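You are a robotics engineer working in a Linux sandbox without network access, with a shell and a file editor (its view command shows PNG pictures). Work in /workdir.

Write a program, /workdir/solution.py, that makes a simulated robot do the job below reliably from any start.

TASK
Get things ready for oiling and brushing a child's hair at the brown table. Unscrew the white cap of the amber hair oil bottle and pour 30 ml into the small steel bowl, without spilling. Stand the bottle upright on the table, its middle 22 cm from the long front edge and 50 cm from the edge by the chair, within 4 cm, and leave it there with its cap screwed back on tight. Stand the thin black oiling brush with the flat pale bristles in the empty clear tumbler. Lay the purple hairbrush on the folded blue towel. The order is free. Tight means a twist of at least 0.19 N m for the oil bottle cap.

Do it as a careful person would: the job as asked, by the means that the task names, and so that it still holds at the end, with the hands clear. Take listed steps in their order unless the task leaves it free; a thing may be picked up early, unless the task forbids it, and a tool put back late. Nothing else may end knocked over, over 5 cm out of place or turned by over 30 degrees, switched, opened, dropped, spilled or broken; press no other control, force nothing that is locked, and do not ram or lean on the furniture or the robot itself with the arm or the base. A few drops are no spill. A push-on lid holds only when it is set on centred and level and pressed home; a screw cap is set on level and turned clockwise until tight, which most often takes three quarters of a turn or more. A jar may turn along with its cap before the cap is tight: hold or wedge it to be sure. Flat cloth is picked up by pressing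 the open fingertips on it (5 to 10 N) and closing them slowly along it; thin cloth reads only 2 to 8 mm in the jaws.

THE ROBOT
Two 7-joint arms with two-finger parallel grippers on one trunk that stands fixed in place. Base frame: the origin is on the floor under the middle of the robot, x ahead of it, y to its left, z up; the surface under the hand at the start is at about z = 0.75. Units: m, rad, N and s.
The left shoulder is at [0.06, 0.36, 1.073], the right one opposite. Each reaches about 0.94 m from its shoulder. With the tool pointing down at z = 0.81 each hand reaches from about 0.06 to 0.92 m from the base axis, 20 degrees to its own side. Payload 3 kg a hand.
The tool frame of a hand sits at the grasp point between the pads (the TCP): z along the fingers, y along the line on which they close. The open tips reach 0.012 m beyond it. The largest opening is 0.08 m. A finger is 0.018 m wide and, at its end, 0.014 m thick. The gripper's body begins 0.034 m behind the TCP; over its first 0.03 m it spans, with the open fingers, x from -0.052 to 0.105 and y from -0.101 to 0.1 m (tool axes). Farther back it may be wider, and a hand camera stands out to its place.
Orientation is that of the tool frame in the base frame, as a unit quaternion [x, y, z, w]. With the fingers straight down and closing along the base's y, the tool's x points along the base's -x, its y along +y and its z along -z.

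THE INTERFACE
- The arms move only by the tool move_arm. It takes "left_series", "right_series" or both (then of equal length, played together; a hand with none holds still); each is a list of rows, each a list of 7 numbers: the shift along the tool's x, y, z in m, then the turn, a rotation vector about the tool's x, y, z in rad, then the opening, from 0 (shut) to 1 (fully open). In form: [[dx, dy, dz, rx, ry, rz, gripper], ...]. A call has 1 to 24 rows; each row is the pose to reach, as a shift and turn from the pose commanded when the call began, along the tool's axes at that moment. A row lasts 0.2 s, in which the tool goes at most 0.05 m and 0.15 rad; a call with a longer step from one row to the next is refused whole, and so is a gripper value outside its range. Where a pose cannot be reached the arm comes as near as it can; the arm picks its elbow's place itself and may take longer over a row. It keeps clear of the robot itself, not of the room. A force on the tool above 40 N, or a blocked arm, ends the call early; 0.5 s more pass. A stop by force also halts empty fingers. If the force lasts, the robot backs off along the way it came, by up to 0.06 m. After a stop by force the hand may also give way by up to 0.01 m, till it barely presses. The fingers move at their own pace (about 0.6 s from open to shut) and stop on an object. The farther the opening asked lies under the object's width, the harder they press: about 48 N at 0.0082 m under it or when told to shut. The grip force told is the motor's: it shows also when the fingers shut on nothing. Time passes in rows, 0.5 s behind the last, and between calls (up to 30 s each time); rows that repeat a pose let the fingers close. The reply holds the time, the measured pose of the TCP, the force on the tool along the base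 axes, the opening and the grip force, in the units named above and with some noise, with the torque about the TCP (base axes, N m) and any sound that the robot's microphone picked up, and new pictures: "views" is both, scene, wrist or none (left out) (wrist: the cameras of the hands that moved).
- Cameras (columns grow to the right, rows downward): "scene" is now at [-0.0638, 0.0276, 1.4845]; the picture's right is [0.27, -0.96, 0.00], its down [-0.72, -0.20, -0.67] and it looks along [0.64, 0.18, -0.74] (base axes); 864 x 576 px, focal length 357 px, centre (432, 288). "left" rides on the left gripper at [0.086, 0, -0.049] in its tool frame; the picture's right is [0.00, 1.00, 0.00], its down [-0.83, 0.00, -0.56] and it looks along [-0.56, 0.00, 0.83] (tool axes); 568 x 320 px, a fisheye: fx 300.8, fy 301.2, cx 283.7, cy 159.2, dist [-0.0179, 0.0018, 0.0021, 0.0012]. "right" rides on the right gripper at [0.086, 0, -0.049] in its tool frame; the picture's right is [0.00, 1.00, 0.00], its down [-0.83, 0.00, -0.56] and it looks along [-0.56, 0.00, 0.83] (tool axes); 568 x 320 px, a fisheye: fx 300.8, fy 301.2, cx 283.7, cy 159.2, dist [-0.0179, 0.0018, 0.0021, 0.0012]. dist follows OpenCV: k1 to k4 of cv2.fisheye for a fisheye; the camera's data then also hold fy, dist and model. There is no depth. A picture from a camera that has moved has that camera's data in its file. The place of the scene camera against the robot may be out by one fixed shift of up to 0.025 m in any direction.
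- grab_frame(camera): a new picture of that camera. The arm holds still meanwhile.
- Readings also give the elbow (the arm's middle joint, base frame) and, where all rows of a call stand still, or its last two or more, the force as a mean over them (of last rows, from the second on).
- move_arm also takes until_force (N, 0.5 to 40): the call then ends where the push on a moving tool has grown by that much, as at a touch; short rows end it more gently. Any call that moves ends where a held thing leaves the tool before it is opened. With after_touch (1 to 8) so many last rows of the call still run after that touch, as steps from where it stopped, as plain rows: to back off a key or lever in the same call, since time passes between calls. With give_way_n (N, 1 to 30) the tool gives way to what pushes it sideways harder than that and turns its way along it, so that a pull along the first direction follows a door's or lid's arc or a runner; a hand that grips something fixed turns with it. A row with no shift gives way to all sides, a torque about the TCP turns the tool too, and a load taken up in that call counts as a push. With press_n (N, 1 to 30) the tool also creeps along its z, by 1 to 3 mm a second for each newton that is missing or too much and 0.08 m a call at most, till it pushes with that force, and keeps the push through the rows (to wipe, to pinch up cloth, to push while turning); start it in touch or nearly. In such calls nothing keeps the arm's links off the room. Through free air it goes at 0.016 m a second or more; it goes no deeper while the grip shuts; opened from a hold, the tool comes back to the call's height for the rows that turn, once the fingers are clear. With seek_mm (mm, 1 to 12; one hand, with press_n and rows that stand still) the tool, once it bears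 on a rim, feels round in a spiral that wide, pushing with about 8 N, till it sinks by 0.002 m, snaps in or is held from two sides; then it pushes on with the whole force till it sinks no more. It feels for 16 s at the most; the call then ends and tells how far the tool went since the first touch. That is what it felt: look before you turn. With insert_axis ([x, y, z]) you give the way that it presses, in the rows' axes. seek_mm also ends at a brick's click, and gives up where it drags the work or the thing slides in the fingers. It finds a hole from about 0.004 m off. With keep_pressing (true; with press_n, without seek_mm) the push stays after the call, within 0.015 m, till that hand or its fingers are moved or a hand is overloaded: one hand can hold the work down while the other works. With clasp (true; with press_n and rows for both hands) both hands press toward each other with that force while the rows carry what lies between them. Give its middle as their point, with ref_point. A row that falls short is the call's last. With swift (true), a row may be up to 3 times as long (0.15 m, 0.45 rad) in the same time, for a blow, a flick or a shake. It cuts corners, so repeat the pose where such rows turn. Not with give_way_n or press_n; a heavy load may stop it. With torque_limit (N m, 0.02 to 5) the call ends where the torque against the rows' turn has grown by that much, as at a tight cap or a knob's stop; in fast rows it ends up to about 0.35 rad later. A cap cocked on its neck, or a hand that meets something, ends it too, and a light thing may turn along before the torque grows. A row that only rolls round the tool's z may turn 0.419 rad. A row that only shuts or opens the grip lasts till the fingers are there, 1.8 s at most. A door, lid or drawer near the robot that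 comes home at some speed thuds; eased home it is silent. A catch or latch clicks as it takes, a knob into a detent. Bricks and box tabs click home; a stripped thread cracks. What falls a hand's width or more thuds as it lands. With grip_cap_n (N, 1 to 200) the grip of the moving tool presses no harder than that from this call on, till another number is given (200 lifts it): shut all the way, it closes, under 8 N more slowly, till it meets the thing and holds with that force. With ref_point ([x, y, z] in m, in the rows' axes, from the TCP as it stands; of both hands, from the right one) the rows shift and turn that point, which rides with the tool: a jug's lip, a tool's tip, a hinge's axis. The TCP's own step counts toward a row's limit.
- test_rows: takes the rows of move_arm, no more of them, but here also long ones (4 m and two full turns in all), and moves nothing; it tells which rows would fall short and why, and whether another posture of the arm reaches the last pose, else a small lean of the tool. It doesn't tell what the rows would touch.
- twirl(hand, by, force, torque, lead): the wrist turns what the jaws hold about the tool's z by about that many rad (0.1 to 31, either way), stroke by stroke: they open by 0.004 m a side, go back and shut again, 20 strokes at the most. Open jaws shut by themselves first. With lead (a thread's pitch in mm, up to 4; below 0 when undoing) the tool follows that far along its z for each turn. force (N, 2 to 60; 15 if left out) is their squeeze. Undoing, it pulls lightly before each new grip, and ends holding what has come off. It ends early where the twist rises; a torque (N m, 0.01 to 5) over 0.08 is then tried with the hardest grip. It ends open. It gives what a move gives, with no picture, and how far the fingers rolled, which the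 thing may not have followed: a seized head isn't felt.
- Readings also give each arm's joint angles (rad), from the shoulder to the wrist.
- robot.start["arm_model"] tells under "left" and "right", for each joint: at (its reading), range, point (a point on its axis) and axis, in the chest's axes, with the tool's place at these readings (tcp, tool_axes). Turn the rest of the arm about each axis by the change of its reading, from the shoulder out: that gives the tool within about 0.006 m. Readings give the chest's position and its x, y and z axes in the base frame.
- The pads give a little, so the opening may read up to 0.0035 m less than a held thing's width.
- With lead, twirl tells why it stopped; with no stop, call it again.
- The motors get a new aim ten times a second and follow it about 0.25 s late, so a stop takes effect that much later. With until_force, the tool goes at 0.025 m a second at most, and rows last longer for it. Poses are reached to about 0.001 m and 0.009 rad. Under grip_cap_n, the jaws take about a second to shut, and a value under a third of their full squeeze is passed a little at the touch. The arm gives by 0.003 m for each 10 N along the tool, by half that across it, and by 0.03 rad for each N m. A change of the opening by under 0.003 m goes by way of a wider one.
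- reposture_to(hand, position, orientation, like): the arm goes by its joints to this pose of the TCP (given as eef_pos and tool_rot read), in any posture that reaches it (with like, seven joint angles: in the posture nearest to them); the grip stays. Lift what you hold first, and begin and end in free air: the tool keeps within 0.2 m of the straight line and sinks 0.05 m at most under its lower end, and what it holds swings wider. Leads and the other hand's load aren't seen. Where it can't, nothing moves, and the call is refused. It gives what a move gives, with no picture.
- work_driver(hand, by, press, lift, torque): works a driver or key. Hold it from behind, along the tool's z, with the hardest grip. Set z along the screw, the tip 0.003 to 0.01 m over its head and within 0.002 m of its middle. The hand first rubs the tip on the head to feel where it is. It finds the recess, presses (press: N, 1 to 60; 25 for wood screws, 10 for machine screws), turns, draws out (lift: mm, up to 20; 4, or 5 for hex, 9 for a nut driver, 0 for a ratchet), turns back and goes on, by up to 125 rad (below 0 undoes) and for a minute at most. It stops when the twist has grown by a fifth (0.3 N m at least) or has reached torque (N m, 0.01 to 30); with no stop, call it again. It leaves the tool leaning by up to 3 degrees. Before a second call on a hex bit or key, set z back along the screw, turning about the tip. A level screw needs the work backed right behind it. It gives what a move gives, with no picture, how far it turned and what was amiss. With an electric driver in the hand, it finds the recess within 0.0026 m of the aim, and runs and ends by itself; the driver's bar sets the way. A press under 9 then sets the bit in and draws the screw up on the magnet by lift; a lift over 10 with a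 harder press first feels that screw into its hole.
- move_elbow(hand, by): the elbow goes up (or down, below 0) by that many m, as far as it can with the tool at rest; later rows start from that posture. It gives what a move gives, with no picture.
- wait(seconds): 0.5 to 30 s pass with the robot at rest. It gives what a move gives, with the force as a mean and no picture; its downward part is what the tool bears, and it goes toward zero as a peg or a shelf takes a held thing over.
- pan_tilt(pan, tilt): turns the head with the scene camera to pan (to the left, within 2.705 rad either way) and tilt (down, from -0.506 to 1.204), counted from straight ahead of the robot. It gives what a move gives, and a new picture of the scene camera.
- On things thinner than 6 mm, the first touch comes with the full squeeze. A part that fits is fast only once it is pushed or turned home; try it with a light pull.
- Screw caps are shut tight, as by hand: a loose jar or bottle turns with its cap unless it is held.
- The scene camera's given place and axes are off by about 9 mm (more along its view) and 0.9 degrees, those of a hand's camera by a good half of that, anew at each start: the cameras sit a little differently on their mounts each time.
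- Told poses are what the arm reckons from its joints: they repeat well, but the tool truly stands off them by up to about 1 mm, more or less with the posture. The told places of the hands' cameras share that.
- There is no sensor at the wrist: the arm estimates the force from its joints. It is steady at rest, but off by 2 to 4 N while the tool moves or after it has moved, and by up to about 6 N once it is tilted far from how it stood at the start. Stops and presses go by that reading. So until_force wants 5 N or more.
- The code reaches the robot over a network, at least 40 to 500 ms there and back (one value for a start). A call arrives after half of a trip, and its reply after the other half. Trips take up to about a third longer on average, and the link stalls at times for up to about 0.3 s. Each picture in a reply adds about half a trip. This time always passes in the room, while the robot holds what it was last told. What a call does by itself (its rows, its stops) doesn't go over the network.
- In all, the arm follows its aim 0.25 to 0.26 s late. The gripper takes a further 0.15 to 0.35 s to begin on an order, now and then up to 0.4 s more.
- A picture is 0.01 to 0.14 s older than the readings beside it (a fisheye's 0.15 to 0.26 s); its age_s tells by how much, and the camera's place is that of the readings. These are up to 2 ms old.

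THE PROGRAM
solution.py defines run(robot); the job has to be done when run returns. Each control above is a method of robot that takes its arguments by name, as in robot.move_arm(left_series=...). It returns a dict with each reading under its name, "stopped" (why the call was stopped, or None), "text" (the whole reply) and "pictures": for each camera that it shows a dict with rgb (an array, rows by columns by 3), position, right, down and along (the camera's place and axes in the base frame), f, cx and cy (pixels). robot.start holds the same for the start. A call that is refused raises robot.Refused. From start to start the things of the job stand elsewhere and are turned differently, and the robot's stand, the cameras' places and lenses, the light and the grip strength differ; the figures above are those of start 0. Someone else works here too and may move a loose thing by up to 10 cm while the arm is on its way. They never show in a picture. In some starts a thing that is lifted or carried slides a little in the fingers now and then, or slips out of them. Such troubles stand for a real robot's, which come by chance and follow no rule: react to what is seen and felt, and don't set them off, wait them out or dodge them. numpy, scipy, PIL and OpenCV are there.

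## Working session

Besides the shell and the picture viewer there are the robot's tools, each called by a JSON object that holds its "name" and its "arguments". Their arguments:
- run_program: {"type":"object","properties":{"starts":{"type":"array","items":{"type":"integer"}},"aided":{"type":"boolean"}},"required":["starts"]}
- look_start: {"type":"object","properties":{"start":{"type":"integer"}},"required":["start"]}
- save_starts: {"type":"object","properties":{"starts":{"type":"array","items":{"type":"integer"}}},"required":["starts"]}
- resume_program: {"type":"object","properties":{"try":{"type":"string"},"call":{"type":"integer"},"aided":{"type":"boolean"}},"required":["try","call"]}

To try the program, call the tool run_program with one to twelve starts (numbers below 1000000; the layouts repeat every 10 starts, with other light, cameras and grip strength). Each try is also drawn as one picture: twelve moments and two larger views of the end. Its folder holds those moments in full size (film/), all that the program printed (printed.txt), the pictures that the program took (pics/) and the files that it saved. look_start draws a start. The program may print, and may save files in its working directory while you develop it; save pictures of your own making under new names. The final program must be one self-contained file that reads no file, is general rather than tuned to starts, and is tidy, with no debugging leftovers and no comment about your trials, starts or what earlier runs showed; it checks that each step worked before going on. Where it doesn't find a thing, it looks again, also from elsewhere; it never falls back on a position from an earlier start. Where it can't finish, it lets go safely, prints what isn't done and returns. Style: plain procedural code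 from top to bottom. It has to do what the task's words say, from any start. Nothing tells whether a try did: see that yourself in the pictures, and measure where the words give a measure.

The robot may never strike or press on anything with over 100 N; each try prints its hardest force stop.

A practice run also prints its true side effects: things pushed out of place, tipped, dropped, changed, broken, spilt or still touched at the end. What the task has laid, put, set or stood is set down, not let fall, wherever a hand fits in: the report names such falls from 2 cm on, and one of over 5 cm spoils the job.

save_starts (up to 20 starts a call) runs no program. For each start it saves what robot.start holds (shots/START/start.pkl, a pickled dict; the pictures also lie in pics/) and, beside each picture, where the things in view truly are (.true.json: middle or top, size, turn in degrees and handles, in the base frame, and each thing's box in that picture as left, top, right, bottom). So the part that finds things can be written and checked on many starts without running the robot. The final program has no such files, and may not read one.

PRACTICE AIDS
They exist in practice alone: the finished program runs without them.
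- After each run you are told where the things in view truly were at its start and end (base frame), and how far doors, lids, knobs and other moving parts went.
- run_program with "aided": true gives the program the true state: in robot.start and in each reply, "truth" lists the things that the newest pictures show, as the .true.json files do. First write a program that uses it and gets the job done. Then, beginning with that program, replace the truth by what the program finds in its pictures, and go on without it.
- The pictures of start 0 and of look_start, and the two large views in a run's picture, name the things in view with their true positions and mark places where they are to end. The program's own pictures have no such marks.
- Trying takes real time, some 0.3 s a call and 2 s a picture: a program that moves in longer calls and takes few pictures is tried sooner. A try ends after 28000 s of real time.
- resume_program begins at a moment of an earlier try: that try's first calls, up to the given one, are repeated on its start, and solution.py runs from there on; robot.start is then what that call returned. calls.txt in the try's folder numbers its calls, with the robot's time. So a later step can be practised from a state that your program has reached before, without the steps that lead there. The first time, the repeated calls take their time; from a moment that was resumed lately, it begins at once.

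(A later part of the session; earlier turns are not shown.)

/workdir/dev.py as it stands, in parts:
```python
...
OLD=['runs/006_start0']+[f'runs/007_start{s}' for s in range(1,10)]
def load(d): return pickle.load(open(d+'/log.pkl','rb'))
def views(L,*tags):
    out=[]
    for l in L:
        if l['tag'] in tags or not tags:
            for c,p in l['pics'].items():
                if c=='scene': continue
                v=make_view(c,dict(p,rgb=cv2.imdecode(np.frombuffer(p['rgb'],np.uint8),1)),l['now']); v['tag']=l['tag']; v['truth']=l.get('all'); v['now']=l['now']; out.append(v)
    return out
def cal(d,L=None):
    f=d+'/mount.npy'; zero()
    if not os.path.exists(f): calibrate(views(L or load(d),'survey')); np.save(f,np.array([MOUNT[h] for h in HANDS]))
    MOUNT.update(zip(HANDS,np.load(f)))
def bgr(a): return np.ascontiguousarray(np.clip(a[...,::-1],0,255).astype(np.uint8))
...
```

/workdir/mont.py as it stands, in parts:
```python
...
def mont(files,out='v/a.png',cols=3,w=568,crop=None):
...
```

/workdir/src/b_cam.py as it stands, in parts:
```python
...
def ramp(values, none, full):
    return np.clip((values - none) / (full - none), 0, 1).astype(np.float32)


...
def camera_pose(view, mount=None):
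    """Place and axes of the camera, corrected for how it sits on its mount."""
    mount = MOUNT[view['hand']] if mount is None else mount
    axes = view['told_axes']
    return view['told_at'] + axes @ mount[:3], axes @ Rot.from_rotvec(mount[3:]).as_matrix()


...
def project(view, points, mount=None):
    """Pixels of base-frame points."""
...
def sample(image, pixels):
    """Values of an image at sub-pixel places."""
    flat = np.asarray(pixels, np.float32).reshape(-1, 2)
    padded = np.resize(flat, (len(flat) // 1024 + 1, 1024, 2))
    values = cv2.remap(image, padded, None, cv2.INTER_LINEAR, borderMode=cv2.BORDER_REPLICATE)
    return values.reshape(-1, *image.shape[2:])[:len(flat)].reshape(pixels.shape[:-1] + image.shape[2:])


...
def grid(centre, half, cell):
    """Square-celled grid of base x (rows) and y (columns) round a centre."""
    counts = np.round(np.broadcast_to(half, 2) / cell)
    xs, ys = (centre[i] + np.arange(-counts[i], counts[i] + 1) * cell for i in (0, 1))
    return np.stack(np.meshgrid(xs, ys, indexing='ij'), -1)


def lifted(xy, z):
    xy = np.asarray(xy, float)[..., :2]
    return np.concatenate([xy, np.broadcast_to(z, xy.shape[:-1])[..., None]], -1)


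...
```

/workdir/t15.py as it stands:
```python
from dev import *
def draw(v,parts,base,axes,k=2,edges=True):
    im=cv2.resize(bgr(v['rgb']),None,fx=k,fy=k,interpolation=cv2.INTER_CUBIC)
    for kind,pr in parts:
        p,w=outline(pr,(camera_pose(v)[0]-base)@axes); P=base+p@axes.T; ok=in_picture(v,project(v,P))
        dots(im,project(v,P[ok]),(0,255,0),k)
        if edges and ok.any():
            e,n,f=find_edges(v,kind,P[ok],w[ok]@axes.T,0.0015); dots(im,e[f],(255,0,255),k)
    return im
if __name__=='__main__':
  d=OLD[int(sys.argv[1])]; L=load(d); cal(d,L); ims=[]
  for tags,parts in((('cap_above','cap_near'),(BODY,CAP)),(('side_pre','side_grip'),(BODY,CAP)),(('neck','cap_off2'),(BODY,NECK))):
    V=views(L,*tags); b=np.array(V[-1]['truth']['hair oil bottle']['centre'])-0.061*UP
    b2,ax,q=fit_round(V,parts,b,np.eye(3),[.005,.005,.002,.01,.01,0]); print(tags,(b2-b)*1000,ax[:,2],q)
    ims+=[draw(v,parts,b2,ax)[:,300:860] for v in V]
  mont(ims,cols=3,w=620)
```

```bash
cd /workdir; cat base.py exp4.py exp5.py
```

```text
import numpy as np, cv2, pickle
from scipy.spatial.transform import Rotation as Rot
np.set_printoptions(precision=4,suppress=True,linewidth=200)
NOW={}
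GRIP={'left':1.0,'right':1.0}
LOG=[]
LEVEL=np.array([[0.,0,1],[0,-1,0],[1,0,0]])
def note(r):
    NOW.update(r); return r
def pose(h):
    return np.array(NOW[h+'_eef_pos']),Rot.from_quat(NOW[h+'_tool_rot']).as_matrix()
def tool(az,pitch=90,bank=0):
    return Rot.from_euler('ZXY',[az,bank,pitch],degrees=True).as_matrix()@LEVEL
def mid_az(h,p):
    s=1 if h=='left' else -1
    return np.degrees(np.arctan2(p[1]-0.36*s,p[0]-0.06))+(135 if h=='left' else 225)
def angles(h,p,R):
    az,bank,pitch=Rot.from_matrix(R@LEVEL.T).as_euler('ZXY',degrees=True)
    m=mid_az(h,p)
    return np.array([m+(az-m+180)%360-180,(pitch+90)%360-90,bank])
def path(h,p,R,step,turn):
    p0,R0=pose(h)
    a0,a1=angles(h,p0,R0),angles(h,p,R)
    if Rot.from_matrix(R0.T@R).magnitude()<0.6: a1[0]=a0[0]+(a1[0]-a0[0]+180)%360-180
    n=max(1,int(np.ceil(max(np.linalg.norm(p-p0)/step,np.radians(np.abs(a1-a0).sum())/turn))))
    return [(p0+s*(p-p0),tool(*(a0+s*(a1-a0)))) for s in np.linspace(0,1,n+1)[1:]]
def rows(h,poses):
    p0,R0=pose(h)
    return [[*map(float,R0.T@(p-p0)),*map(float,Rot.from_matrix(R0.T@R).as_rotvec()),float(GRIP[h])] for p,R in poses]
def play(robot,paths,views=None,**kw):
    n=max(len(v) for v in paths.values())
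    paths={h:v+[v[-1]]*(n-len(v)) for h,v in paths.items()}
    for i in range(0,n,24):
        k=dict(kw)
        if views and i+24>=n: k['views']=views
        r=note(robot.move_arm(**{h+'_series':rows(h,v[i:i+24]) for h,v in paths.items()},**k))
        if r['stopped']: print('STOP',list(paths),r['stopped']); break
    for h,v in paths.items():
        p1,R1=pose(h)
        e=np.linalg.norm(p1-v[-1][0]),Rot.from_matrix(R1.T@v[-1][1]).magnitude()
        if not r['stopped'] and (e[0]>0.005 or e[1]>0.02): print('off',h,np.round(e,4),NOW[h+'_joint angles'])
    return r
def go(robot,h,p=None,R=None,grip=None,step=0.04,turn=0.13,hold=0,**kw):
    if grip is not None: GRIP[h]=grip
    p0,R0=pose(h)
    p=p0 if p is None else np.array(p,float); R=R0 if R is None else R
    v=path(h,p,R,step,turn)
    return play(robot,{h:v+[v[-1]]*hold},**kw)
def go2(robot,L,Rr,**kw):
    return play(robot,{'left':path('left',np.array(L[0]),L[1],.04,.13),'right':path('right',np.array(Rr[0]),Rr[1],.04,.13)},**kw)
TRUTH={}
def snap(robot,cam,tag):
    g=robot.grab_frame(camera=cam)
    return keep(g,tag)
def keep(g,tag):
    for t in g.get('truth',[]): TRUTH[t['name']]=t
    LOG.append(dict(tag=tag,pics=g['pictures'],truth=g.get('truth'),all=dict(TRUTH),now={k:v for k,v in NOW.items() if k not in('pictures','truth','text')}))
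    return g
def dump():
    for l in LOG:
        for c,p in l['pics'].items():
            if isinstance(p['rgb'],np.ndarray): p['rgb']=cv2.imencode('.png',p['rgb'])[1].tobytes()
    pickle.dump(LOG,open('log.pkl','wb'))
def C(n): return np.array(TRUTH[n]['centre'])
def rel(h,n):
    p,R=pose(h); return np.round(R.T@(C(n)-p),3)
def st(tag,h,*names):
    print(tag,'t',NOW['clock'],h,'open',NOW[h+'_opening'],NOW[h+'_grasp_force'],'F',NOW[h+'_ft_force'],*[(n,rel(h,n).tolist(),TRUTH[n].get('tilt')) for n in names])
SURVEY=[(([0.40,0.25,1.06],(180,80)),([0.40,-0.25,1.06],(180,80))),
        (([0.52,0.30,1.05],(90,70)),([0.52,-0.32,1.05],(270,70))),
        (([0.62,0.22,1.04],(10,75)),([0.58,-0.20,1.04],(340,80))),
        (([0.58,0.20,1.03],(130,105)),([0.52,-0.22,1.03],(230,105))),
        (([0.62,0.16,1.03],(200,85)),([0.52,-0.28,1.03],(110,70)))]
def survey(robot):
    for L,R in SURVEY:
        keep(go2(robot,(L[0],tool(*L[1])),(R[0],tool(*R[1])),views='wrist'),'survey')
Z=np.array([0,0,1.])
PARK={'left':([0.45,0.33,1.08],tool(150)),'right':([0.45,-0.33,1.08],tool(200))}
def park(robot,h): go(robot,h,*PARK[h])
def hairbrush(robot):
    t=TRUTH['hairbrush']; c=C('hairbrush'); u=np.array(t['handles'][0])-c; u[2]=0; u/=np.linalg.norm(u)
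    b=C('hair oil bottle')
    s=max((0.04,0.06,0.08,0.095),key=lambda s:min(0.065,abs((c+s*u-b)@u) if np.linalg.norm((c+s*u-b)[:2])<0.135 else 1)-s*0.01)
    az=np.degrees(np.arctan2(-u[1],-u[0]))
    flip=abs((az-90+180)%360-180)>90
    if flip: az+=180
    g=c+s*u; g[2]=0.764
    go(robot,'left',[g[0],g[1],1.0],tool(az),grip=0.6)
    go(robot,'left',[g[0],g[1],0.93]); snap(robot,'left','hb_above')
    if np.linalg.norm(C('hairbrush')-c)>0.004: print('MOVED hairbrush'); return hairbrush(robot)
    go(robot,'left',g+0.02*Z,step=0.03); go(robot,'left',g,until_force=8)
    go(robot,'left',grip=0,hold=4); snap(robot,'left','hb_grip'); st('hb grip','left','hairbrush')
    go(robot,'left',g+0.18*Z,step=0.03); snap(robot,'left','hb_lift'); st('hb lift','left','hairbrush')
    w=C('folded hand towel'); yaw=TRUTH['folded hand towel']['yaw']
    az2=min((yaw,yaw+180),key=lambda a:abs((a-100+180)%360-180))
    R=tool(az2); off=R[:,0]*(s if flip else -s)
    go(robot,'left',[*(w+off)[:2],0.94],R,step=0.03); snap(robot,'left','hb_carry'); st('hb carry','left','hairbrush')
    if np.linalg.norm(C('folded hand towel')-w)>0.004: print('MOVED towel'); w=C('folded hand towel')
    go(robot,'left',[*(w+off)[:2],0.85],R,step=0.03)
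    go(robot,'left',[*(w+off)[:2],0.80],R,until_force=6); snap(robot,'left','hb_down'); st('hb down','left','hairbrush'); print(pose('left')[0],TRUTH['hairbrush'])
    go(robot,'left',grip=0.6,hold=4)
    go(robot,'left',pose('left')[0]+0.16*Z); snap(robot,'left','hb_done'); print(TRUTH['hairbrush'])
    park(robot,'left')
def brush(robot):
    c=C('oiling brush'); yaw=TRUTH['oiling brush']['yaw']; u=np.array([np.cos(np.radians(yaw)),np.sin(np.radians(yaw)),0])
    g=c-0.05*u
    m=mid_az('right',g)
    B=abs((yaw-m+180)%360-180)<145
    tilt=25 if B else 10
    R=tool(yaw,90-tilt) if B else tool(yaw+180,90+tilt)
    g[2]=0.7505+0.012*np.cos(np.radians(tilt))+0.009*np.sin(np.radians(tilt))
    go(robot,'right',[g[0],g[1],1.0],R,grip=0.4)
    go(robot,'right',[g[0],g[1],0.90]); snap(robot,'right','ob_above')
    if np.linalg.norm(C('oiling brush')-c)>0.004: print('MOVED oiling brush'); return brush(robot)
    go(robot,'right',g+0.02*Z,step=0.03); go(robot,'right',g,until_force=8)
    go(robot,'right',grip=0,hold=4); snap(robot,'right','ob_grip'); st('ob grip','right','oiling brush')
    p,R=pose('right'); tip=R.T@(c+0.0845*u-p)
    go(robot,'right',g+0.24*Z,step=0.03); snap(robot,'right','ob_lift'); st('ob lift','right','oiling brush')
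    w=C('tumbler'); head=np.degrees(np.arctan2(w[1]+0.36,w[0]-0.06))
    rho=90-tilt-15
    R=tool(head+200,90+rho) if B else tool(head+60,90-rho)
    top=np.array([w[0],w[1],0.89])
    go(robot,'right',top-R@tip+0.03*Z,R,step=0.03); snap(robot,'right','ob_carry'); snap(robot,'scene','ob_carry_s');st('ob carry','right','oiling brush'); print(NOW['right_joint angles'])
    if np.linalg.norm(C('tumbler')-w)>0.004: print('MOVED tumbler'); w=C('tumbler'); top[:2]=w[:2]
    go(robot,'right',top-R@tip,R)
    top[2]=0.79; go(robot,'right',top-R@tip,R,step=0.02)
    top[2]=0.755; go(robot,'right',top-R@tip,R,until_force=5); snap(robot,'right','ob_down'); st('ob down','right','oiling brush'); print('tip',pose('right')[0]+pose('right')[1]@tip,TRUTH['oiling brush'])
    go(robot,'right',grip=0.5,hold=4)
    go(robot,'right',pose('right')[0]-0.07*R[:,2],step=0.02); snap(robot,'right','ob_done');snap(robot,'scene','ob_done_s'); print(TRUTH['oiling brush'],TRUTH['tumbler'])
    go(robot,'right',pose('right')[0]+0.1*Z)
    park(robot,'right')
def oil(robot):
    b=C('oil bottle cap'); D=tool(100)
    go(robot,'left',[b[0],b[1],1.02],D,grip=0.7)
    go(robot,'left',[b[0],b[1],0.94],D); snap(robot,'left','cap_above')
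    if np.linalg.norm(C('oil bottle cap')-b)>0.004: print('MOVED bottle'); return oil(robot)
    go(robot,'left',[b[0],b[1],0.91],D); snap(robot,'left','cap_near')
    go(robot,'left',[b[0],b[1],0.873],D,step=0.02)
    go(robot,'left',grip=0,hold=4); snap(robot,'left','cap_grip'); st('cap grip','left','oil bottle cap','hair oil bottle')
    H=np.array([0.5,0.0,1.03])
    go(robot,'left',[b[0],b[1],1.0],D,step=0.02);go(robot,'left',H,D,step=0.02); snap(robot,'left','cap_lift'); st('cap lift','left','oil bottle cap','hair oil bottle')
    G=C('hair oil bottle')+(0.032-0.061)*Z
    Rh=tool(100,0)
    go(robot,'right',G-0.16*Rh[:,2]+0.06*Z,tool(110,60),grip=1)
    go(robot,'right',G-0.10*Rh[:,2],Rh); snap(robot,'right','side_pre')
    go(robot,'right',G,Rh,step=0.02)
    go(robot,'right',grip=0,hold=4); snap(robot,'right','side_grip'); st('side grip','right','hair oil bottle')
    G=pose('right'); top=pose('left')[0]
    r=note(robot.twirl(hand='left',by=-12,force=40,lead=-3)); print(r['stopped'],[l for l in r['text'].split('\n') if 'rolled' in l],pose('left')[0]-top)
    off=pose('left')
    go(robot,'left',off[0]+0.03*Z,step=0.01,until_force=10); snap(robot,'left','cap_off'); st('cap off','left','oil bottle cap')
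    snap(robot,'right','neck'); st('neck','right','hair oil bottle')
    go(robot,'left',off[0]+0.07*Z,D); snap(robot,'left','cap_off2')
    go(robot,'left',[0.48,0.16,1.09],D,step=0.03)
    bowl=C('steel oil bowl'); lip=np.array([0.09,0,0.009])
    def watch():
        R=tool(100,110); d=R[:,0].copy(); d[2]=0; d/=np.linalg.norm(d); d=np.array([np.cos(np.radians(100)),np.sin(np.radians(100)),0])
        return np.array([bowl[0],bowl[1],0.765])+0.154*d+0.171*Z-R@np.array([0.086,0,-0.049]),R
    def at(th):
        R=tool(105,th); t=np.radians(th)
        h=0.788+0.012+max(0.013*np.sin(t)+0.04/np.tan(t),0.008)
        h=max(h,0.79+0.122*np.cos(t)+0.013*np.sin(t))
        return np.array([bowl[0],bowl[1]-0.005,h])-R@lip,R
    p,R=at(55)
    go(robot,'right',[p[0],p[1]-0.03,0.95],tool(105,0),step=0.02)
    go(robot,'right',p,R,step=0.02,turn=0.06); snap(robot,'right','pour_pre'); st('pour pre','right','hair oil bottle')
    p,R=watch(); go(robot,'left',p+[0,0.03,0.08],R,step=0.03); snap(robot,'left','watch0')
    if np.linalg.norm(C('steel oil bowl')-bowl)>0.004:
        print('MOVED bowl'); bowl=C('steel oil bowl'); go(robot,'right',pose('right')[0]+0.05*Z);go(robot,'right',*at(55))
    go(robot,'right',*at(72),step=0.02,turn=0.04)
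    go(robot,'left',*watch(),step=0.03); snap(robot,'left','watch')
    for th in range(78,94,3):
        go(robot,'right',*at(th),step=0.01,turn=0.02); note(robot.wait(seconds=2)); snap(robot,'left','pour%d'%th)
    note(robot.wait(seconds=2)); snap(robot,'left','pour_end')
    go(robot,'right',*at(70),step=0.01,turn=0.05); snap(robot,'left','poured'); st('poured L','left','oil bottle cap'); snap(robot,'right','poured_r'); st('poured R','right','hair oil bottle')
    go(robot,'left',[0.48,0.16,1.09],D,step=0.03)
    p=pose('right')[0]
    go(robot,'right',[p[0],p[1],0.95],tool(105,0),step=0.02,turn=0.06)
    go(robot,'right',*G,step=0.02); go(robot,'right',*G); snap(robot,'right','neck2'); st('back R','right','hair oil bottle')
    go(robot,'left',off[0]+0.06*Z,D,step=0.03); go(robot,'left',off[0]+0.03*Z,D); snap(robot,'left','cap_over'); st('back L','left','oil bottle cap')
    d=C('hair oil bottle')-C('oil bottle cap'); d[2]=0; print('offset',d)
    if np.linalg.norm(d)<0.002: d*=0
    go(robot,'left',off[0]+d+0.012*Z,D);go(robot,'left',off[0]+d-0.012*Z,D,until_force=6); print('seat',pose('left')[0]-top)
    r=note(robot.twirl(hand='left',by=12,force=30,lead=3,torque=0.3)); print(r['stopped'],[l for l in r['text'].split('\n') if 'rolled' in l],pose('left')[0]-top)
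    GRIP['left']=NOW['left_opening']/0.08
    snap(robot,'left','cap_on'); st('cap on','left','oil bottle cap'); print(C('oil bottle cap')-C('hair oil bottle'),TRUTH['oil bottle cap']['yaw'],TRUTH['hair oil bottle']['yaw'])
    go(robot,'left',grip=0.6,hold=2); go(robot,'left',top+d,D); go(robot,'left',grip=0,hold=4)
    go(robot,'right',grip=1,hold=4); go(robot,'right',G[0]-0.1*Rh[:,2],step=0.03); go(robot,'right',G[0]-0.16*Rh[:,2]+0.06*Z,tool(110,60)); park(robot,'right')
    s=np.array(TRUTH['table front strip']['top']); goal=np.array([s[0]+0.092,s[1]-0.13,0.873])
    go(robot,'left',goal+0.03*Z,D,step=0.02); snap(robot,'left','goal_above'); st('goal','left','oil bottle cap','hair oil bottle')
    go(robot,'left',goal-0.005*Z,D,until_force=5); go(robot,'left',grip=0.7,hold=4); go(robot,'left',goal+0.12*Z); snap(robot,'left','goal_done')
    park(robot,'left')
def run(robot):
    note(robot.start); keep(robot.start,'start')
    try:
        survey(robot); go2(robot,PARK['left'],PARK['right']); snap(robot,'scene','parked')
        hairbrush(robot); brush(robot); oil(robot)
    finally: dump()
Z=np.array([0,0,1.])
def run(robot):
    note(robot.wait(seconds=0.5)); GRIP['left']=GRIP['right']=0
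    lip=np.array([0.09,0,0.009]); p,R=pose('right'); L=p+R@lip; print(L)
    def at(th):
        R=tool(105,th); t=np.radians(th)
        h=0.788+0.012+max(0.013*np.sin(t)+0.04/np.tan(t),0.008)
        h=max(h,0.79+0.122*np.cos(t)+0.013*np.sin(t))
        return np.array([L[0]+0.085,L[1],h])-R@lip,R
    go(robot,'right',*at(72))
    for th in range(78,94,3):
        go(robot,'right',*at(th),step=0.01,turn=0.02); note(robot.wait(seconds=2)); snap(robot,'left','pour%d'%th); print(th,NOW['clock'])
    note(robot.wait(seconds=2)); snap(robot,'left','pour_end')
    go(robot,'right',*at(70),step=0.01,turn=0.05); snap(robot,'left','poured'); print(NOW['clock'])
```

```bash
cd /workdir; cat t19.py; cat mont.py; cat kin.py; cat t17.py; ls runs/007_start5 runs/008_start5; cat runs/008_start5/printed.txt
```

```text
from t15 import *
ims=[]
def yel(v):
    l=np.log(cv2.GaussianBlur(v['rgb'],(0,0),0.6)+5); return (l[...,0]+l[...,1])/2-l[...,2]
for k in (0,2,3,4,5,6,9):
  d=OLD[k]; L=load(d); cal(d,L)
  V=views(L,'watch','pour87','pour90','pour93','poured'); c=np.array(V[0]['truth']['steel oil bowl']['centre']); c[2]=0.75
  for v in V:
    b,ax,q=fit_round([v],[RIM],c,np.eye(3),[.005,.005,0,0,0,0]); print(k,v['tag'],np.round((b-c)*1000,2)[:2],round(q,2),end=' | ')
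  print()
  b,ax,q=fit_round(V[:1],[RIM],c,np.eye(3),[.005,.005,0,0,0,0])
  u,w=project(V[0],b+0.03*UP).astype(int)
  cr=lambda a,k=1:a[(w-50)*k:(w+50)*k,(u-70)*k:(u+70)*k]
  ims.append(cr(draw(V[0],[RIM],b,ax,3),3))
  for v in V[1:]: ims.append(bgr(np.dstack([cr(yel(v)-yel(V[0]))*700+60]*3)))
mont(ims,cols=5,w=380)
import sys,cv2,numpy as np
def mont(files,out='v/a.png',cols=3,w=568,crop=None):
    ims=[]
    for f in files:
        im=cv2.imread(f) if isinstance(f,str) else f
        if im is None: continue
        if crop: im=im[crop[1]:crop[3],crop[0]:crop[2]]
        im=cv2.resize(im,(w,int(im.shape[0]*w/im.shape[1])),interpolation=cv2.INTER_CUBIC if w>im.shape[1] else cv2.INTER_AREA)
        if isinstance(f,str): cv2.putText(im,'/'.join(f.split('/')[-3:]).replace('pics/',''),(4,14),0,0.45,(0,255,0),1)
        ims.append(im)
    rows=[]
    for i in range(0,len(ims),cols):
        r=ims[i:i+cols];h=max(a.shape[0] for a in r)
        r=[np.pad(a,((0,h-a.shape[0]),(0,0),(0,0))) for a in r]+[np.zeros((h,w,3),np.uint8)]*(cols-len(r))
        rows.append(np.hstack(r))
    cv2.imwrite(out,np.vstack(rows))
if __name__=='__main__':
    mont(sys.argv[3:],cols=int(sys.argv[1]),w=int(sys.argv[2]))
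import numpy as np, pickle
from scipy.spatial.transform import Rotation as Rot
S=pickle.load(open('/workdir/shots/0/start.pkl','rb'))
def mk(S,h):
    m=S['arm_model'][h]
    c=np.array(S['chest position'])
    return dict(at=np.array(m['at']),rng=np.array(m['range']),pt=np.array(m['point'])+c,ax=np.array(m['axis'])/np.linalg.norm(m['axis'],axis=1)[:,None],tcp=np.array(m['tcp'])+c,R=Rot.from_matrix(np.array(m['tool_axes']).T).as_matrix())
M={h:mk(S,h) for h in('left','right')}
def rodr(a,t):
    K=np.array([[0,-a[2],a[1]],[a[2],0,-a[0]],[-a[1],a[0],0]])
    return np.eye(3)+np.sin(t)*K+(1-np.cos(t))*K@K
def fk(h,q):
    m=M[h];R=np.eye(3);t=np.zeros(3);P=[];A=[]
    for i in range(7):
        p=R@m['pt'][i]+t;a=R@m['ax'][i];P.append(p);A.append(a)
        Ri=rodr(a,q[i]-m['at'][i]);R=Ri@R;t=Ri@(t-p)+p
    return R@m['tcp']+t,R@m['R'],np.array(P),np.array(A)
def ik(h,p,R,q0,it=150,null=0.05):
    m=M[h];q=np.array(q0,float);mid=m['rng'].mean(1);half=np.diff(m['rng'],axis=1)[:,0]/2
    for k in range(it):
        x,Rx,P,A=fk(h,q)
        e=np.r_[p-x,0.3*Rot.from_matrix(R@Rx.T).as_rotvec()]
        J=np.vstack([np.cross(A,x-P).T,0.3*A.T])
        Ji=J.T@np.linalg.inv(J@J.T+1e-4*np.eye(6))
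        dq=Ji@e
        if k<it-10:
            u=(q-mid)/half
            dq+=(np.eye(7)-Ji@J)@(-null*(u**5*4+0.1*u))
        dq*=min(1,0.3/(np.abs(dq).max()+1e-9))
        q=np.clip(q+dq,m['rng'][:,0],m['rng'][:,1])
    return q,np.linalg.norm(e),np.minimum(q-m['rng'][:,0],m['rng'][:,1]-q).min()
def tool(az,pitch):
    z=np.array([np.cos(az)*np.cos(pitch),np.sin(az)*np.cos(pitch),-np.sin(pitch)])
    x=np.array([np.cos(az)*np.sin(pitch),np.sin(az)*np.sin(pitch),np.cos(pitch)])
    return np.c_[x,np.cross(z,x),z]
if __name__=='__main__':
    np.set_printoptions(precision=2,suppress=True,linewidth=200)
    rng=np.random.default_rng(0)
    for h,azs in (('left',[0,-30,-60,-90,-120]),('right',[0,30,60,90,120])):
      for az in azs:
        for z in (0.81,):
            sols=[]
            for t in range(12):
                q0=M[h]['at']+rng.normal(size=7)*np.array([.5,.4,.5,.3,1.5,.8,1.5])
                q,e,mg=ik(h,np.array([0.53,0.03,z]),tool(np.radians(az),0.0),q0)
                if e<1e-3 and not any(np.abs(q-s[0]).max()<0.4 for s in sols): sols.append((q,mg))
            for q,mg in sorted(sols,key=lambda s:-s[1]):
                _,_,P,_=fk(h,q)
                print(h,az,z,q,round(mg,2),'elbow',P[3],'wrist',P[5])
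from t15 import *
ims=[];E={}
for d in OLD:
  L=load(d); cal(d,L)
  for tags,parts,fr in((('cap_above','cap_near'),(FOOT,SHOULDER,CAP),[.005,.005,.0003,.003,.003,0]),(('cap_lift',),(FOOT,SHOULDER,CAP),[.003,.003,.006,.03,.03,0]),(('cap_off','cap_off2'),(FOOT,SHOULDER,MOUTH),[.005,.005,.005,.03,.03,0])):
    V=views(L,*tags)
    if not V: continue
    b=np.array(V[-1]['truth']['hair oil bottle']['centre'])-0.061*UP
    b2,ax,q=fit_round(V,parts,b+[0.002,-0.003,0],np.eye(3),fr); top=b2+0.12*ax[:,2]
    E.setdefault(tags,[]).append([*(top-b-0.12*UP)*1000,*np.degrees(ax[:2,2]),q])
    if d in OLD[4:7]: ims+=[draw(v,parts,b2,ax)[60:,380:780] for v in V]
for t,e in E.items(): print(t); print(np.round(e,2)); print(np.round(np.mean(e,0),2),np.round(np.std(e,0),2))
mont(ims,cols=5,w=380)
runs/007_start5:
calls.txt
film
film.png
log.pkl
mount.npy
pics
printed.txt
solution.py

runs/008_start5:
calls.txt
film
film.png
pics
printed.txt
solution.py
[ 0.4855 -0.1442  0.8402]
78 167.8
81 172.2
84 176.7
87 181.3
90 185.7
93 190.1
196.1
```

View /workdir/v/a.png

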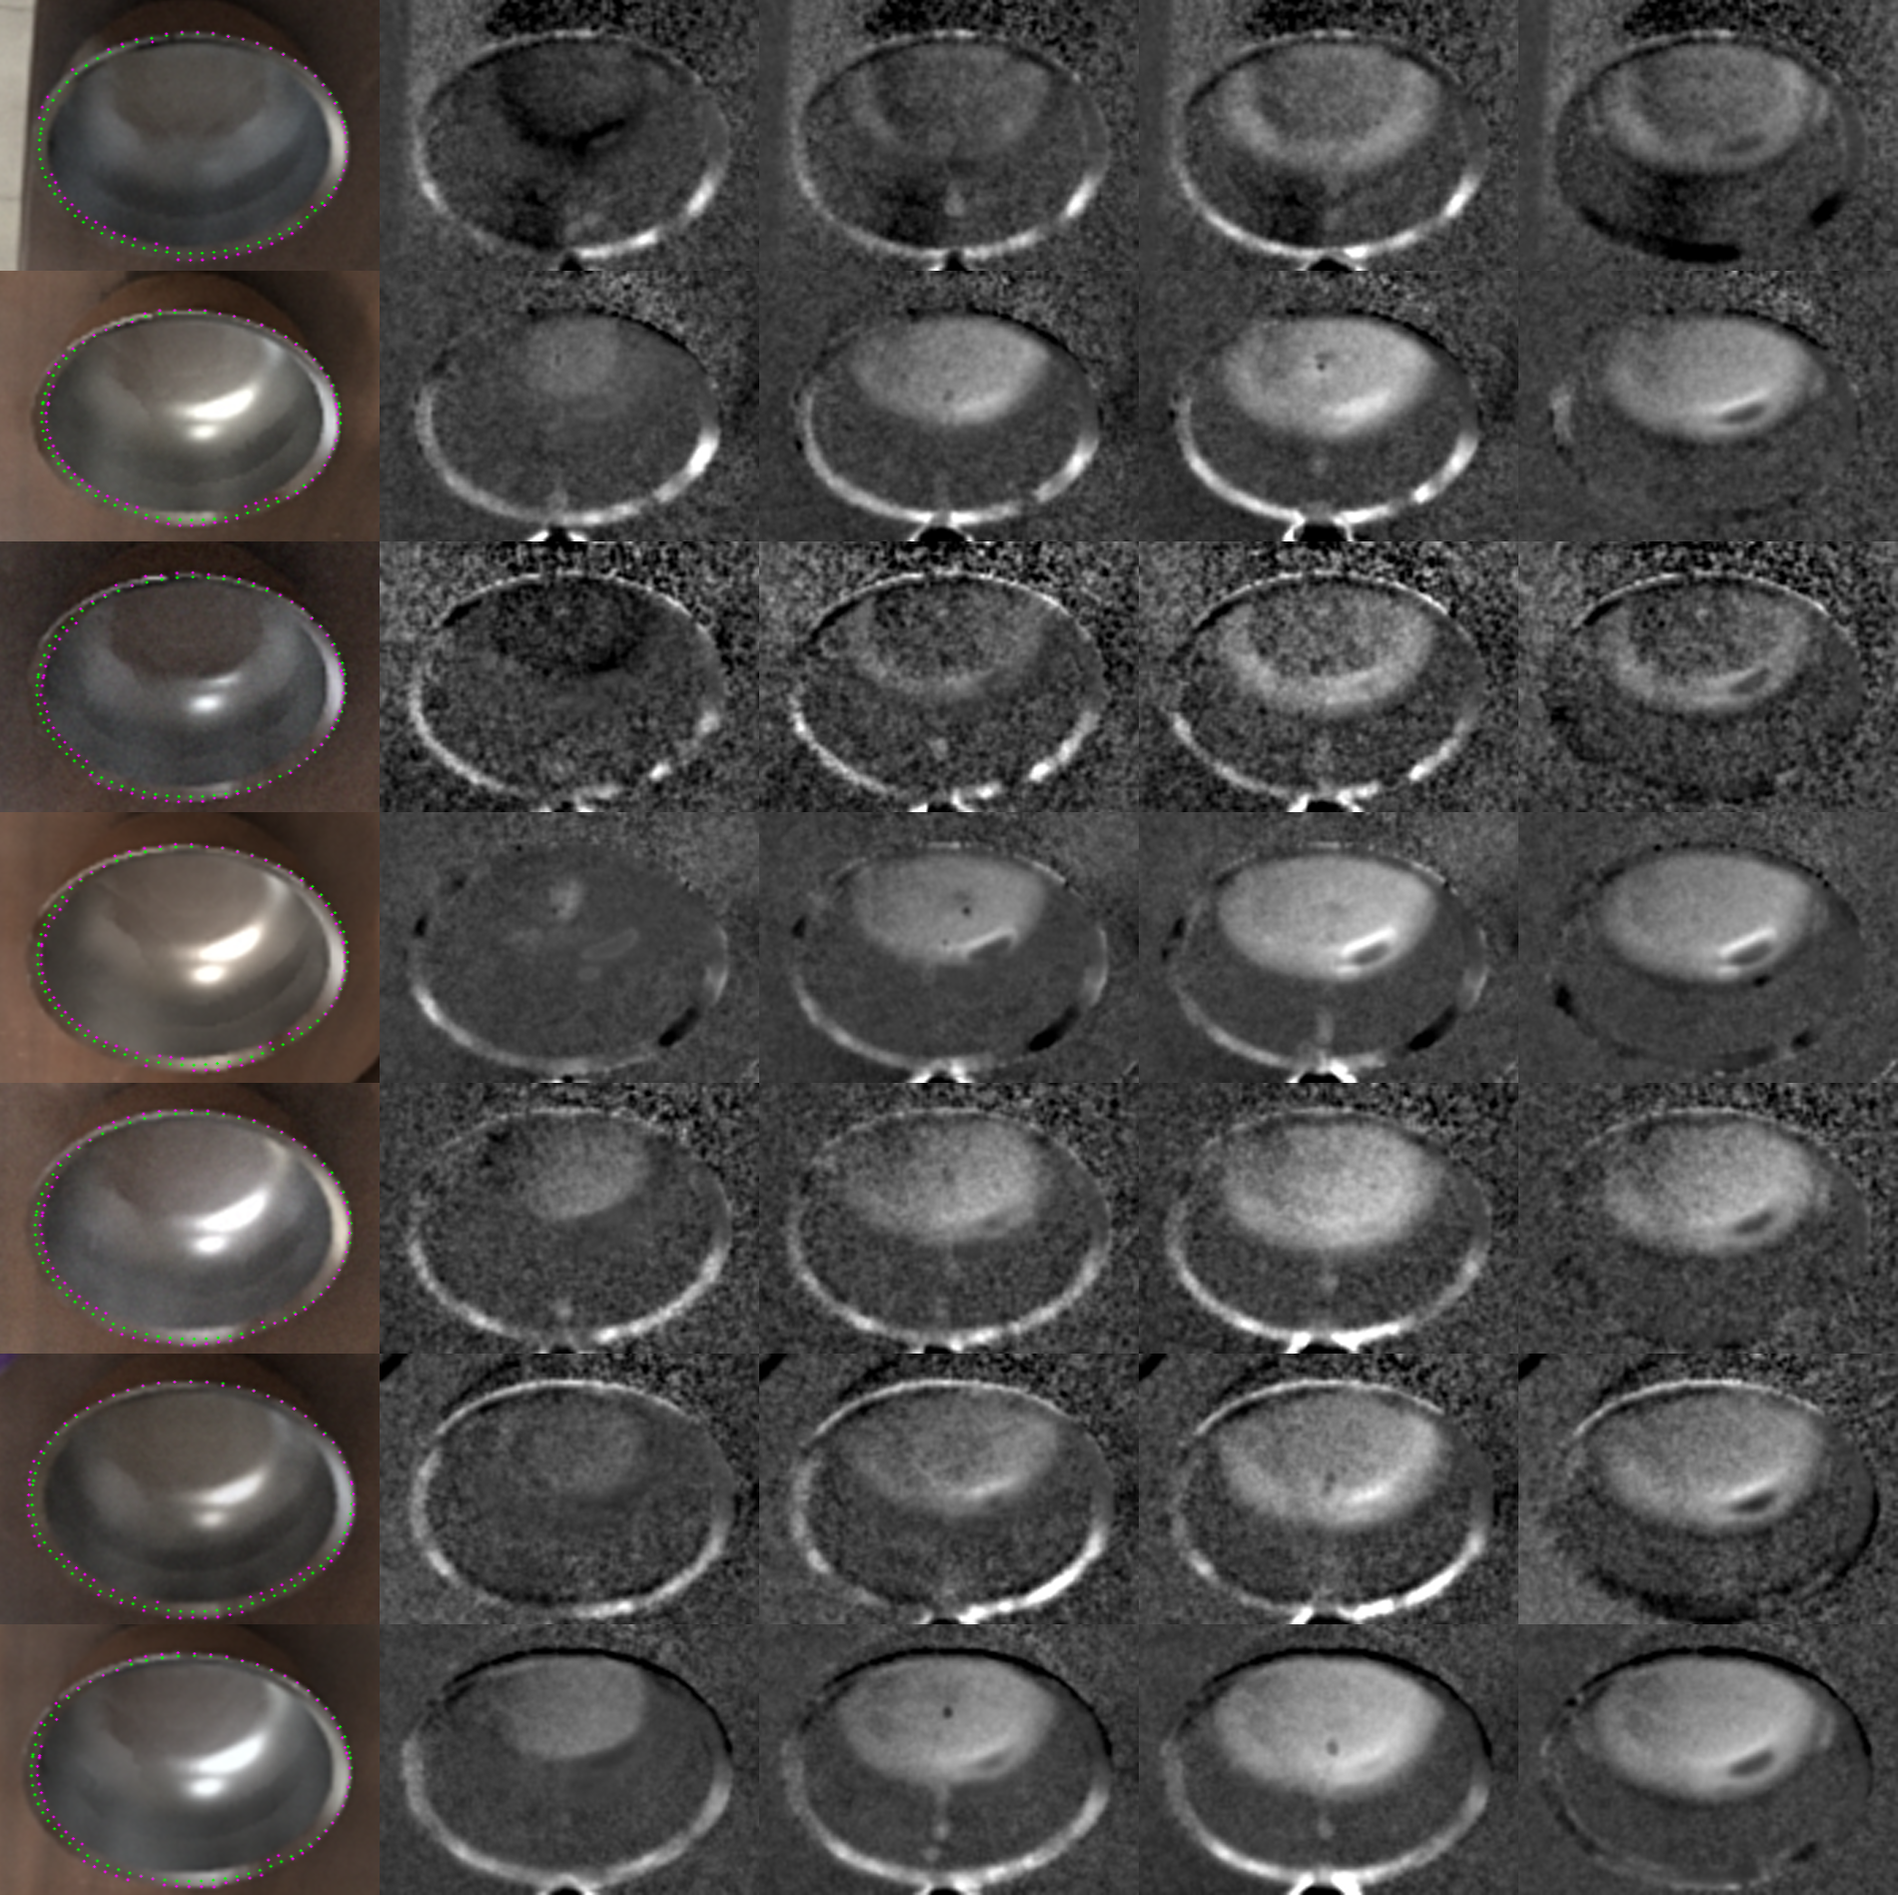

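View /workdir/start0/pics/000_scene.png

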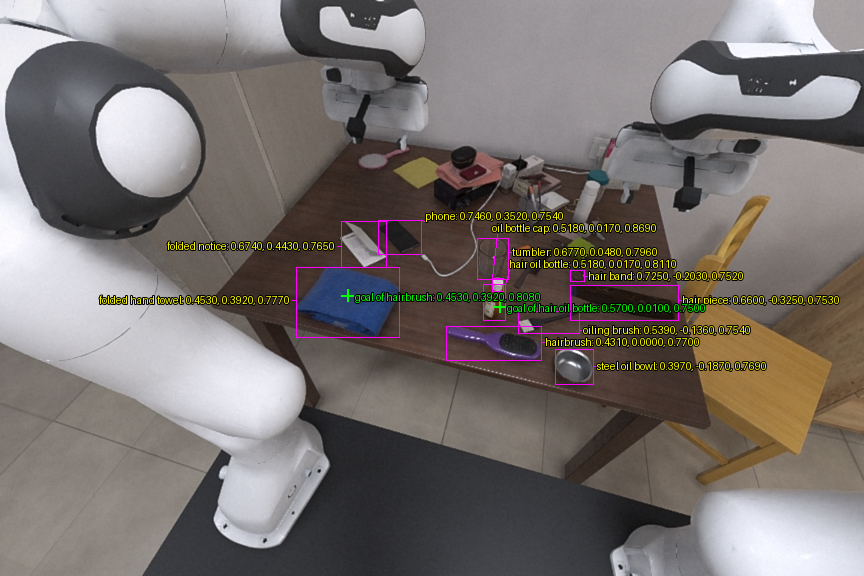

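```bash
cd /workdir; cat > t20.py <<'E'
from dev import *
ims=[]
for k in (0,2,3,4,5,6,9):
  d=OLD[k]; L=load(d); cal(d,L)
  V=views(L,'watch','poured'); c=np.array(V[0]['truth']['steel oil bowl']['centre'])
  v=V[0]
  at=camera_pose(v)[0]; a0=np.arctan2(*(c-at)[[1,0]])
  A=a0+np.radians(np.arange(-180,180,0.6)); R=np.arange(0.030,0.050,0.0002)
  P=c[:2]+R[:,None,None]*np.c_[np.cos(A),np.sin(A)]
  for v in V:
    im=sample(v['rgb'],project(v,lifted(P,0.787)))
    im=bgr(im*1.6); im[50,::6]=(0,255,0); ims.append(im)
mont(ims,cols=2,w=750)
E
python3 t20.py
```

```text
(no output)
```

View /workdir/v/a.png

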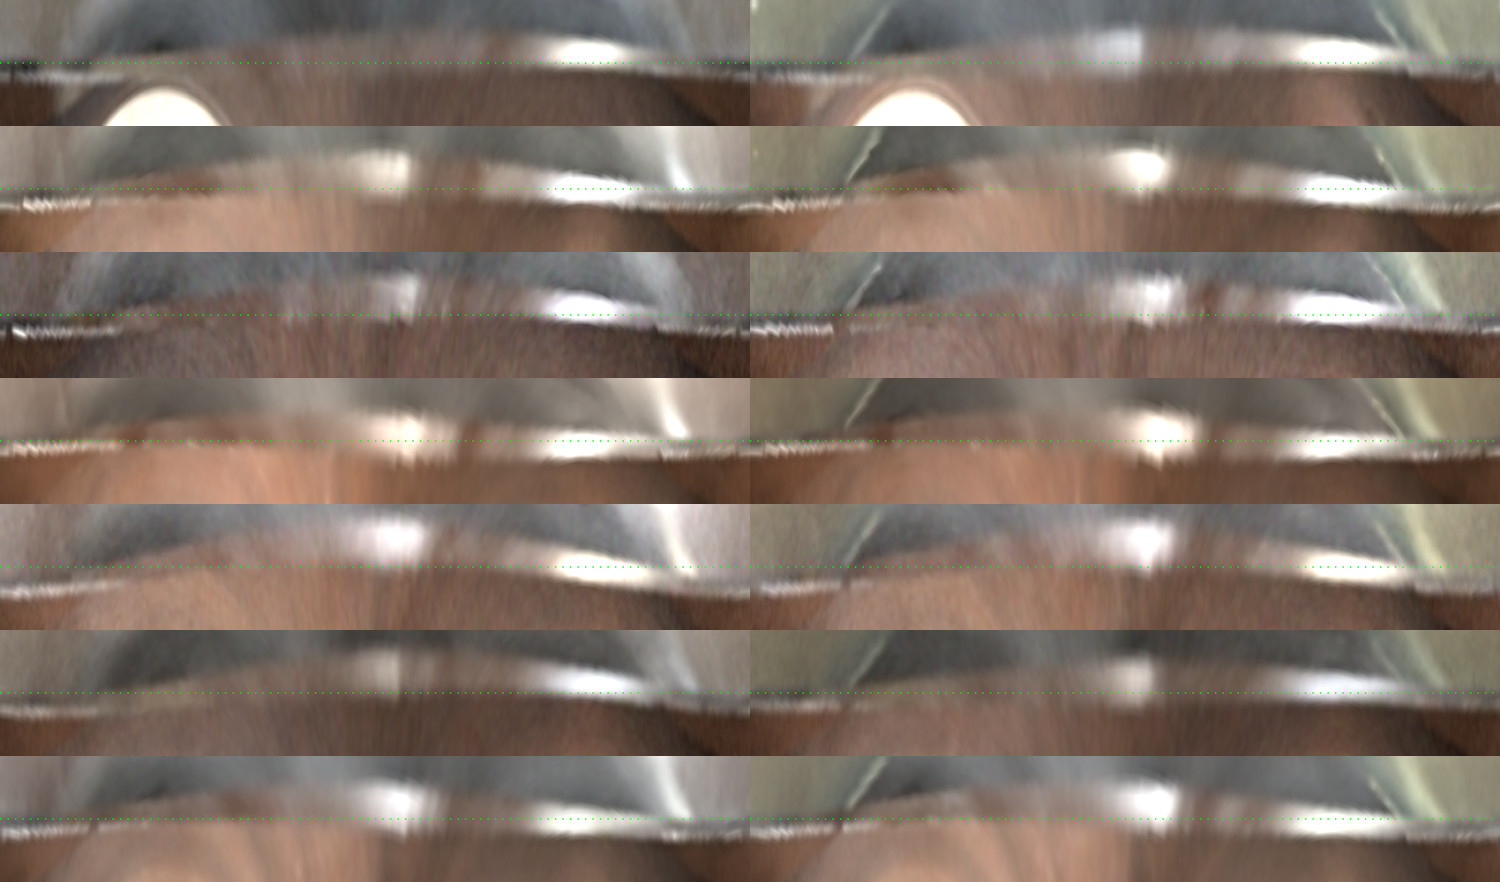

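```bash
cd /workdir; cat > t21.py <<'E'
from dev import *
def yel(v):
    l=np.log(cv2.GaussianBlur(v['rgb'],(0,0),0.6)+5); return (l[...,0]+l[...,1])/2-l[...,2]
def spokes(v,c,mid,half,n=41):
    at=camera_pose(v)[0]; a0=np.arctan2(*(c[:2]-at[:2])[[1,0]])
    A=a0+np.radians(mid+np.linspace(-half,half,n)); return np.c_[np.cos(A),np.sin(A)]
def rim(v,c):
    S=spokes(v,c,180,85)
    for half,cell in ((0.008,0.0005),(0.001,0.0001)):
        G=grid(c,half,cell)[:,:,None]
        f=lambda r,k='light':sample(v[k],project(v,lifted(G+r*S,0.7875)))
        sc=np.clip(f(0.041)-f(0.043),-0.3,0.3).mean(-1)
        i=np.unravel_index(sc.argmax(),sc.shape); c=G[i][0]
    return c,sc[i]
if __name__=='__main__':
 for k in (0,2,3,4,5,6,9):
  d=OLD[k]; L=load(d); cal(d,L)
  V=views(L,'watch','pour87','pour90','pour93','pour_end','poured'); c=np.array(V[0]['truth']['steel oil bowl']['centre'])[:2]
  print(k,*[(np.round((rim(v,c)[0]-c)*1000,1),round(rim(v,c)[1],2)) for v in V])
  c=rim(V[0],c)[0]; S=spokes(V[0],c,0,100,61)
  out=[]
  for v in V[1:]:
    D=yel(v)-yel(V[0])
    r,h=np.meshgrid(np.arange(0.012,0.038,0.0002),np.arange(0.0,0.025,0.0002),indexing='ij')
    f=lambda dr:sample(D,project(v,lifted(c+(r[...,None,None]+dr)*S,0.75+h[...,None])))
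    sc=(f(-0.002)+f(-0.001)-f(0.001)-f(0.002)).mean(-1)/2
    i=np.unravel_index(sc.argmax(),sc.shape); out.append((round(r[i]*1000,1),round(h[i]*1000,1),round(sc[i],3)))
  print('   ',*[tuple(map(float,o)) for o in out])
E
python3 t21.py | sed 's/array//g; s/np.float32//g'
```

```text
0 (([-0.6,  1.6]), (0.25)) (([-1.3,  1.4]), (0.17)) (([-1.1,  1.6]), (0.18)) (([-0.9,  1.8]), (0.18)) (([-1.1,  1.6]), (0.18)) (([-1.2,  1.4]), (0.18))
    (12.6, 14.4, 0.027000000700354576) (28.8, 8.4, 0.02500000037252903) (31.2, 11.4, 0.03999999910593033) (30.4, 11.4, 0.041999999433755875) (27.4, 16.2, 0.03999999910593033)
2 (([-0.9,  1.9]), (0.22)) (([-0.4,  1.9]), (0.23)) (([-0.4,  1.9]), (0.23)) (([-0.3,  2.1]), (0.22)) (([-0.4,  2.1]), (0.22)) (([-0.5,  2. ]), (0.22))
    (16.0, 6.0, 0.019999999552965164) (26.6, 9.0, 0.04100000113248825) (28.4, 13.0, 0.04899999871850014) (28.0, 12.8, 0.04699999839067459) (27.8, 14.8, 0.04600000008940697)
3 (([-0.5,  1.8]), (0.27)) (([-1.4,  1. ]), (0.23)) (([-0.2,  2. ]), (0.25)) (([-0.2,  1.4]), (0.26)) (([-0.3,  1.3]), (0.26)) (([-1.2,  1. ]), (0.23))
    (16.6, 1.2, 0.014000000432133675) (28.4, 8.2, 0.03400000184774399) (30.4, 10.0, 0.05299999937415123) (31.0, 9.0, 0.054999999701976776) (28.6, 14.0, 0.05000000074505806)
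4 (([-0.2,  0.3]), (0.23)) (([0.5, 0.8]), (0.24)) (([0.5, 0.9]), (0.23)) (([0.4, 0.7]), (0.25)) (([0.4, 0.7]), (0.24)) (([0.4, 1.2]), (0.23))
    (12.0, 3.4, 0.008999999612569809) (26.0, 4.4, 0.041999999433755875) (28.6, 12.8, 0.05700000002980232) (28.6, 13.6, 0.05900000035762787) (29.6, 12.2, 0.04600000008940697)
5 (([-1.2,  2.7]), (0.23)) (([-1.1,  2.3]), (0.23)) (([-0.9,  2.5]), (0.23)) (([-0.9,  2.3]), (0.24)) (([-0.9,  2.4]), (0.24)) (([-1.4,  2.4]), (0.22))
    (14.4, 13.4, 0.032999999821186066) (26.8, 12.2, 0.03200000151991844) (26.8, 13.8, 0.04800000041723251) (26.8, 14.6, 0.04800000041723251) (27.0, 16.4, 0.041999999433755875)
6 (([-0.8,  2.1]), (0.26)) (([-1.1,  0.9]), (0.23)) (([-0.4,  1.6]), (0.23)) (([-0.4,  1.7]), (0.25)) (([-0.3,  1.7]), (0.24)) (([-0.3,  1.8]), (0.24))
    (20.6, 10.4, 0.014999999664723873) (29.2, 7.2, 0.032999999821186066) (30.0, 12.4, 0.050999999046325684) (30.8, 10.2, 0.05000000074505806) (27.8, 16.6, 0.04699999839067459)
9 (([0.1, 1.8]), (0.23)) (([0. , 1.3]), (0.23)) (([0. , 1.2]), (0.23)) (([0.1, 1.2]), (0.24)) (([0.1, 1.2]), (0.24)) (([0. , 1.6]), (0.23))
    (24.8, 2.6, 0.03400000184774399) (29.2, 10.2, 0.04399999976158142) (30.0, 11.0, 0.052000001072883606) (30.0, 11.8, 0.0560000017285347) (28.2, 16.4, 0.04600000008940697)
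```

```bash
cd /workdir; cat > t22.py <<'E'
from t21 import *
ims=[]
def oil(v,k=0.7):
    l=np.log(cv2.GaussianBlur(v['rgb'],(0,0),0.7)+10); return l[...,1]-l[...,2]-k*(l[...,0]-l[...,1])
W=np.array([(0.008,0.002),(0.02,0.002),(0.026,0.006),(0.029,0.012),(0.0325,0.02),(0.037,0.03)])
u=W[:,0]+0.8*W[:,1]; U=np.arange(u[0],u[-1],0.0002); r,h=np.interp(U,u,W[:,0]),np.interp(U,u,W[:,1])
vol=np.cumsum(np.pi*r**2*np.gradient(h))*1e6
for k in (0,2,3,4,5,6,9):
  d=OLD[k]; L=load(d); cal(d,L)
  V=views(L,'watch','pour84','pour87','pour90','pour93','pour_end','poured'); c=np.array(V[0]['truth']['steel oil bowl']['centre'])[:2]
  im=np.full((300,520,3),255,np.uint8); out=[]
  for i,v in enumerate(V):
    c,_=rim(v,c); S=spokes(v,c,0,80,61)
    P=lifted(c+r[:,None,None]*S,0.75+h[:,None])
    t=np.mean(sample(oil(v),project(v,P)),1)
    cv2.polylines(im,[np.c_[np.arange(len(t))*2,220-t*700].astype(np.int32)],False,tuple(int(x) for x in cv2.applyColorMap(np.uint8([[i*42]]),cv2.COLORMAP_JET)[0,0]*0.8),1,cv2.LINE_AA)
    st=np.convolve(t,np.r_[-np.ones(15),0,np.ones(15)]/15,'valid'); j=st.argmax()
    out.append('%5.1f (%.3f)'%(vol[j+15],st[j]))
  print(k,*out); ims.append(im)
mont(ims,cols=4,w=400)
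E
python3 t22.py
```

```text
0   1.9 (0.011)   0.0 (0.005)   1.9 (0.024)  14.2 (0.031)  26.5 (0.046)  29.2 (0.051)  35.0 (0.039)
2  47.4 (0.005)  54.7 (0.005)   0.0 (0.019)  13.8 (0.034)  25.1 (0.050)  27.4 (0.053)  34.5 (0.038)
3   0.0 (0.008)   0.0 (0.007)   0.0 (0.029)  14.2 (0.040)  24.7 (0.057)  26.0 (0.064)  32.5 (0.047)
4  72.4 (0.002)  38.5 (0.002)   0.0 (0.009)   5.5 (0.029)  23.3 (0.060)  26.9 (0.058)  32.5 (0.041)
5  17.6 (0.004)  32.5 (0.005)   1.6 (0.026)  15.7 (0.039)  26.5 (0.050)  26.9 (0.059)  34.0 (0.043)
6   0.4 (0.005)   0.0 (0.005)   1.4 (0.019)  13.8 (0.032)  26.5 (0.050)  28.3 (0.059)  35.5 (0.035)
9   0.0 (0.004)   0.0 (0.003)   2.7 (0.027)  18.0 (0.044)  27.4 (0.057)  30.6 (0.059)  37.0 (0.043)
```

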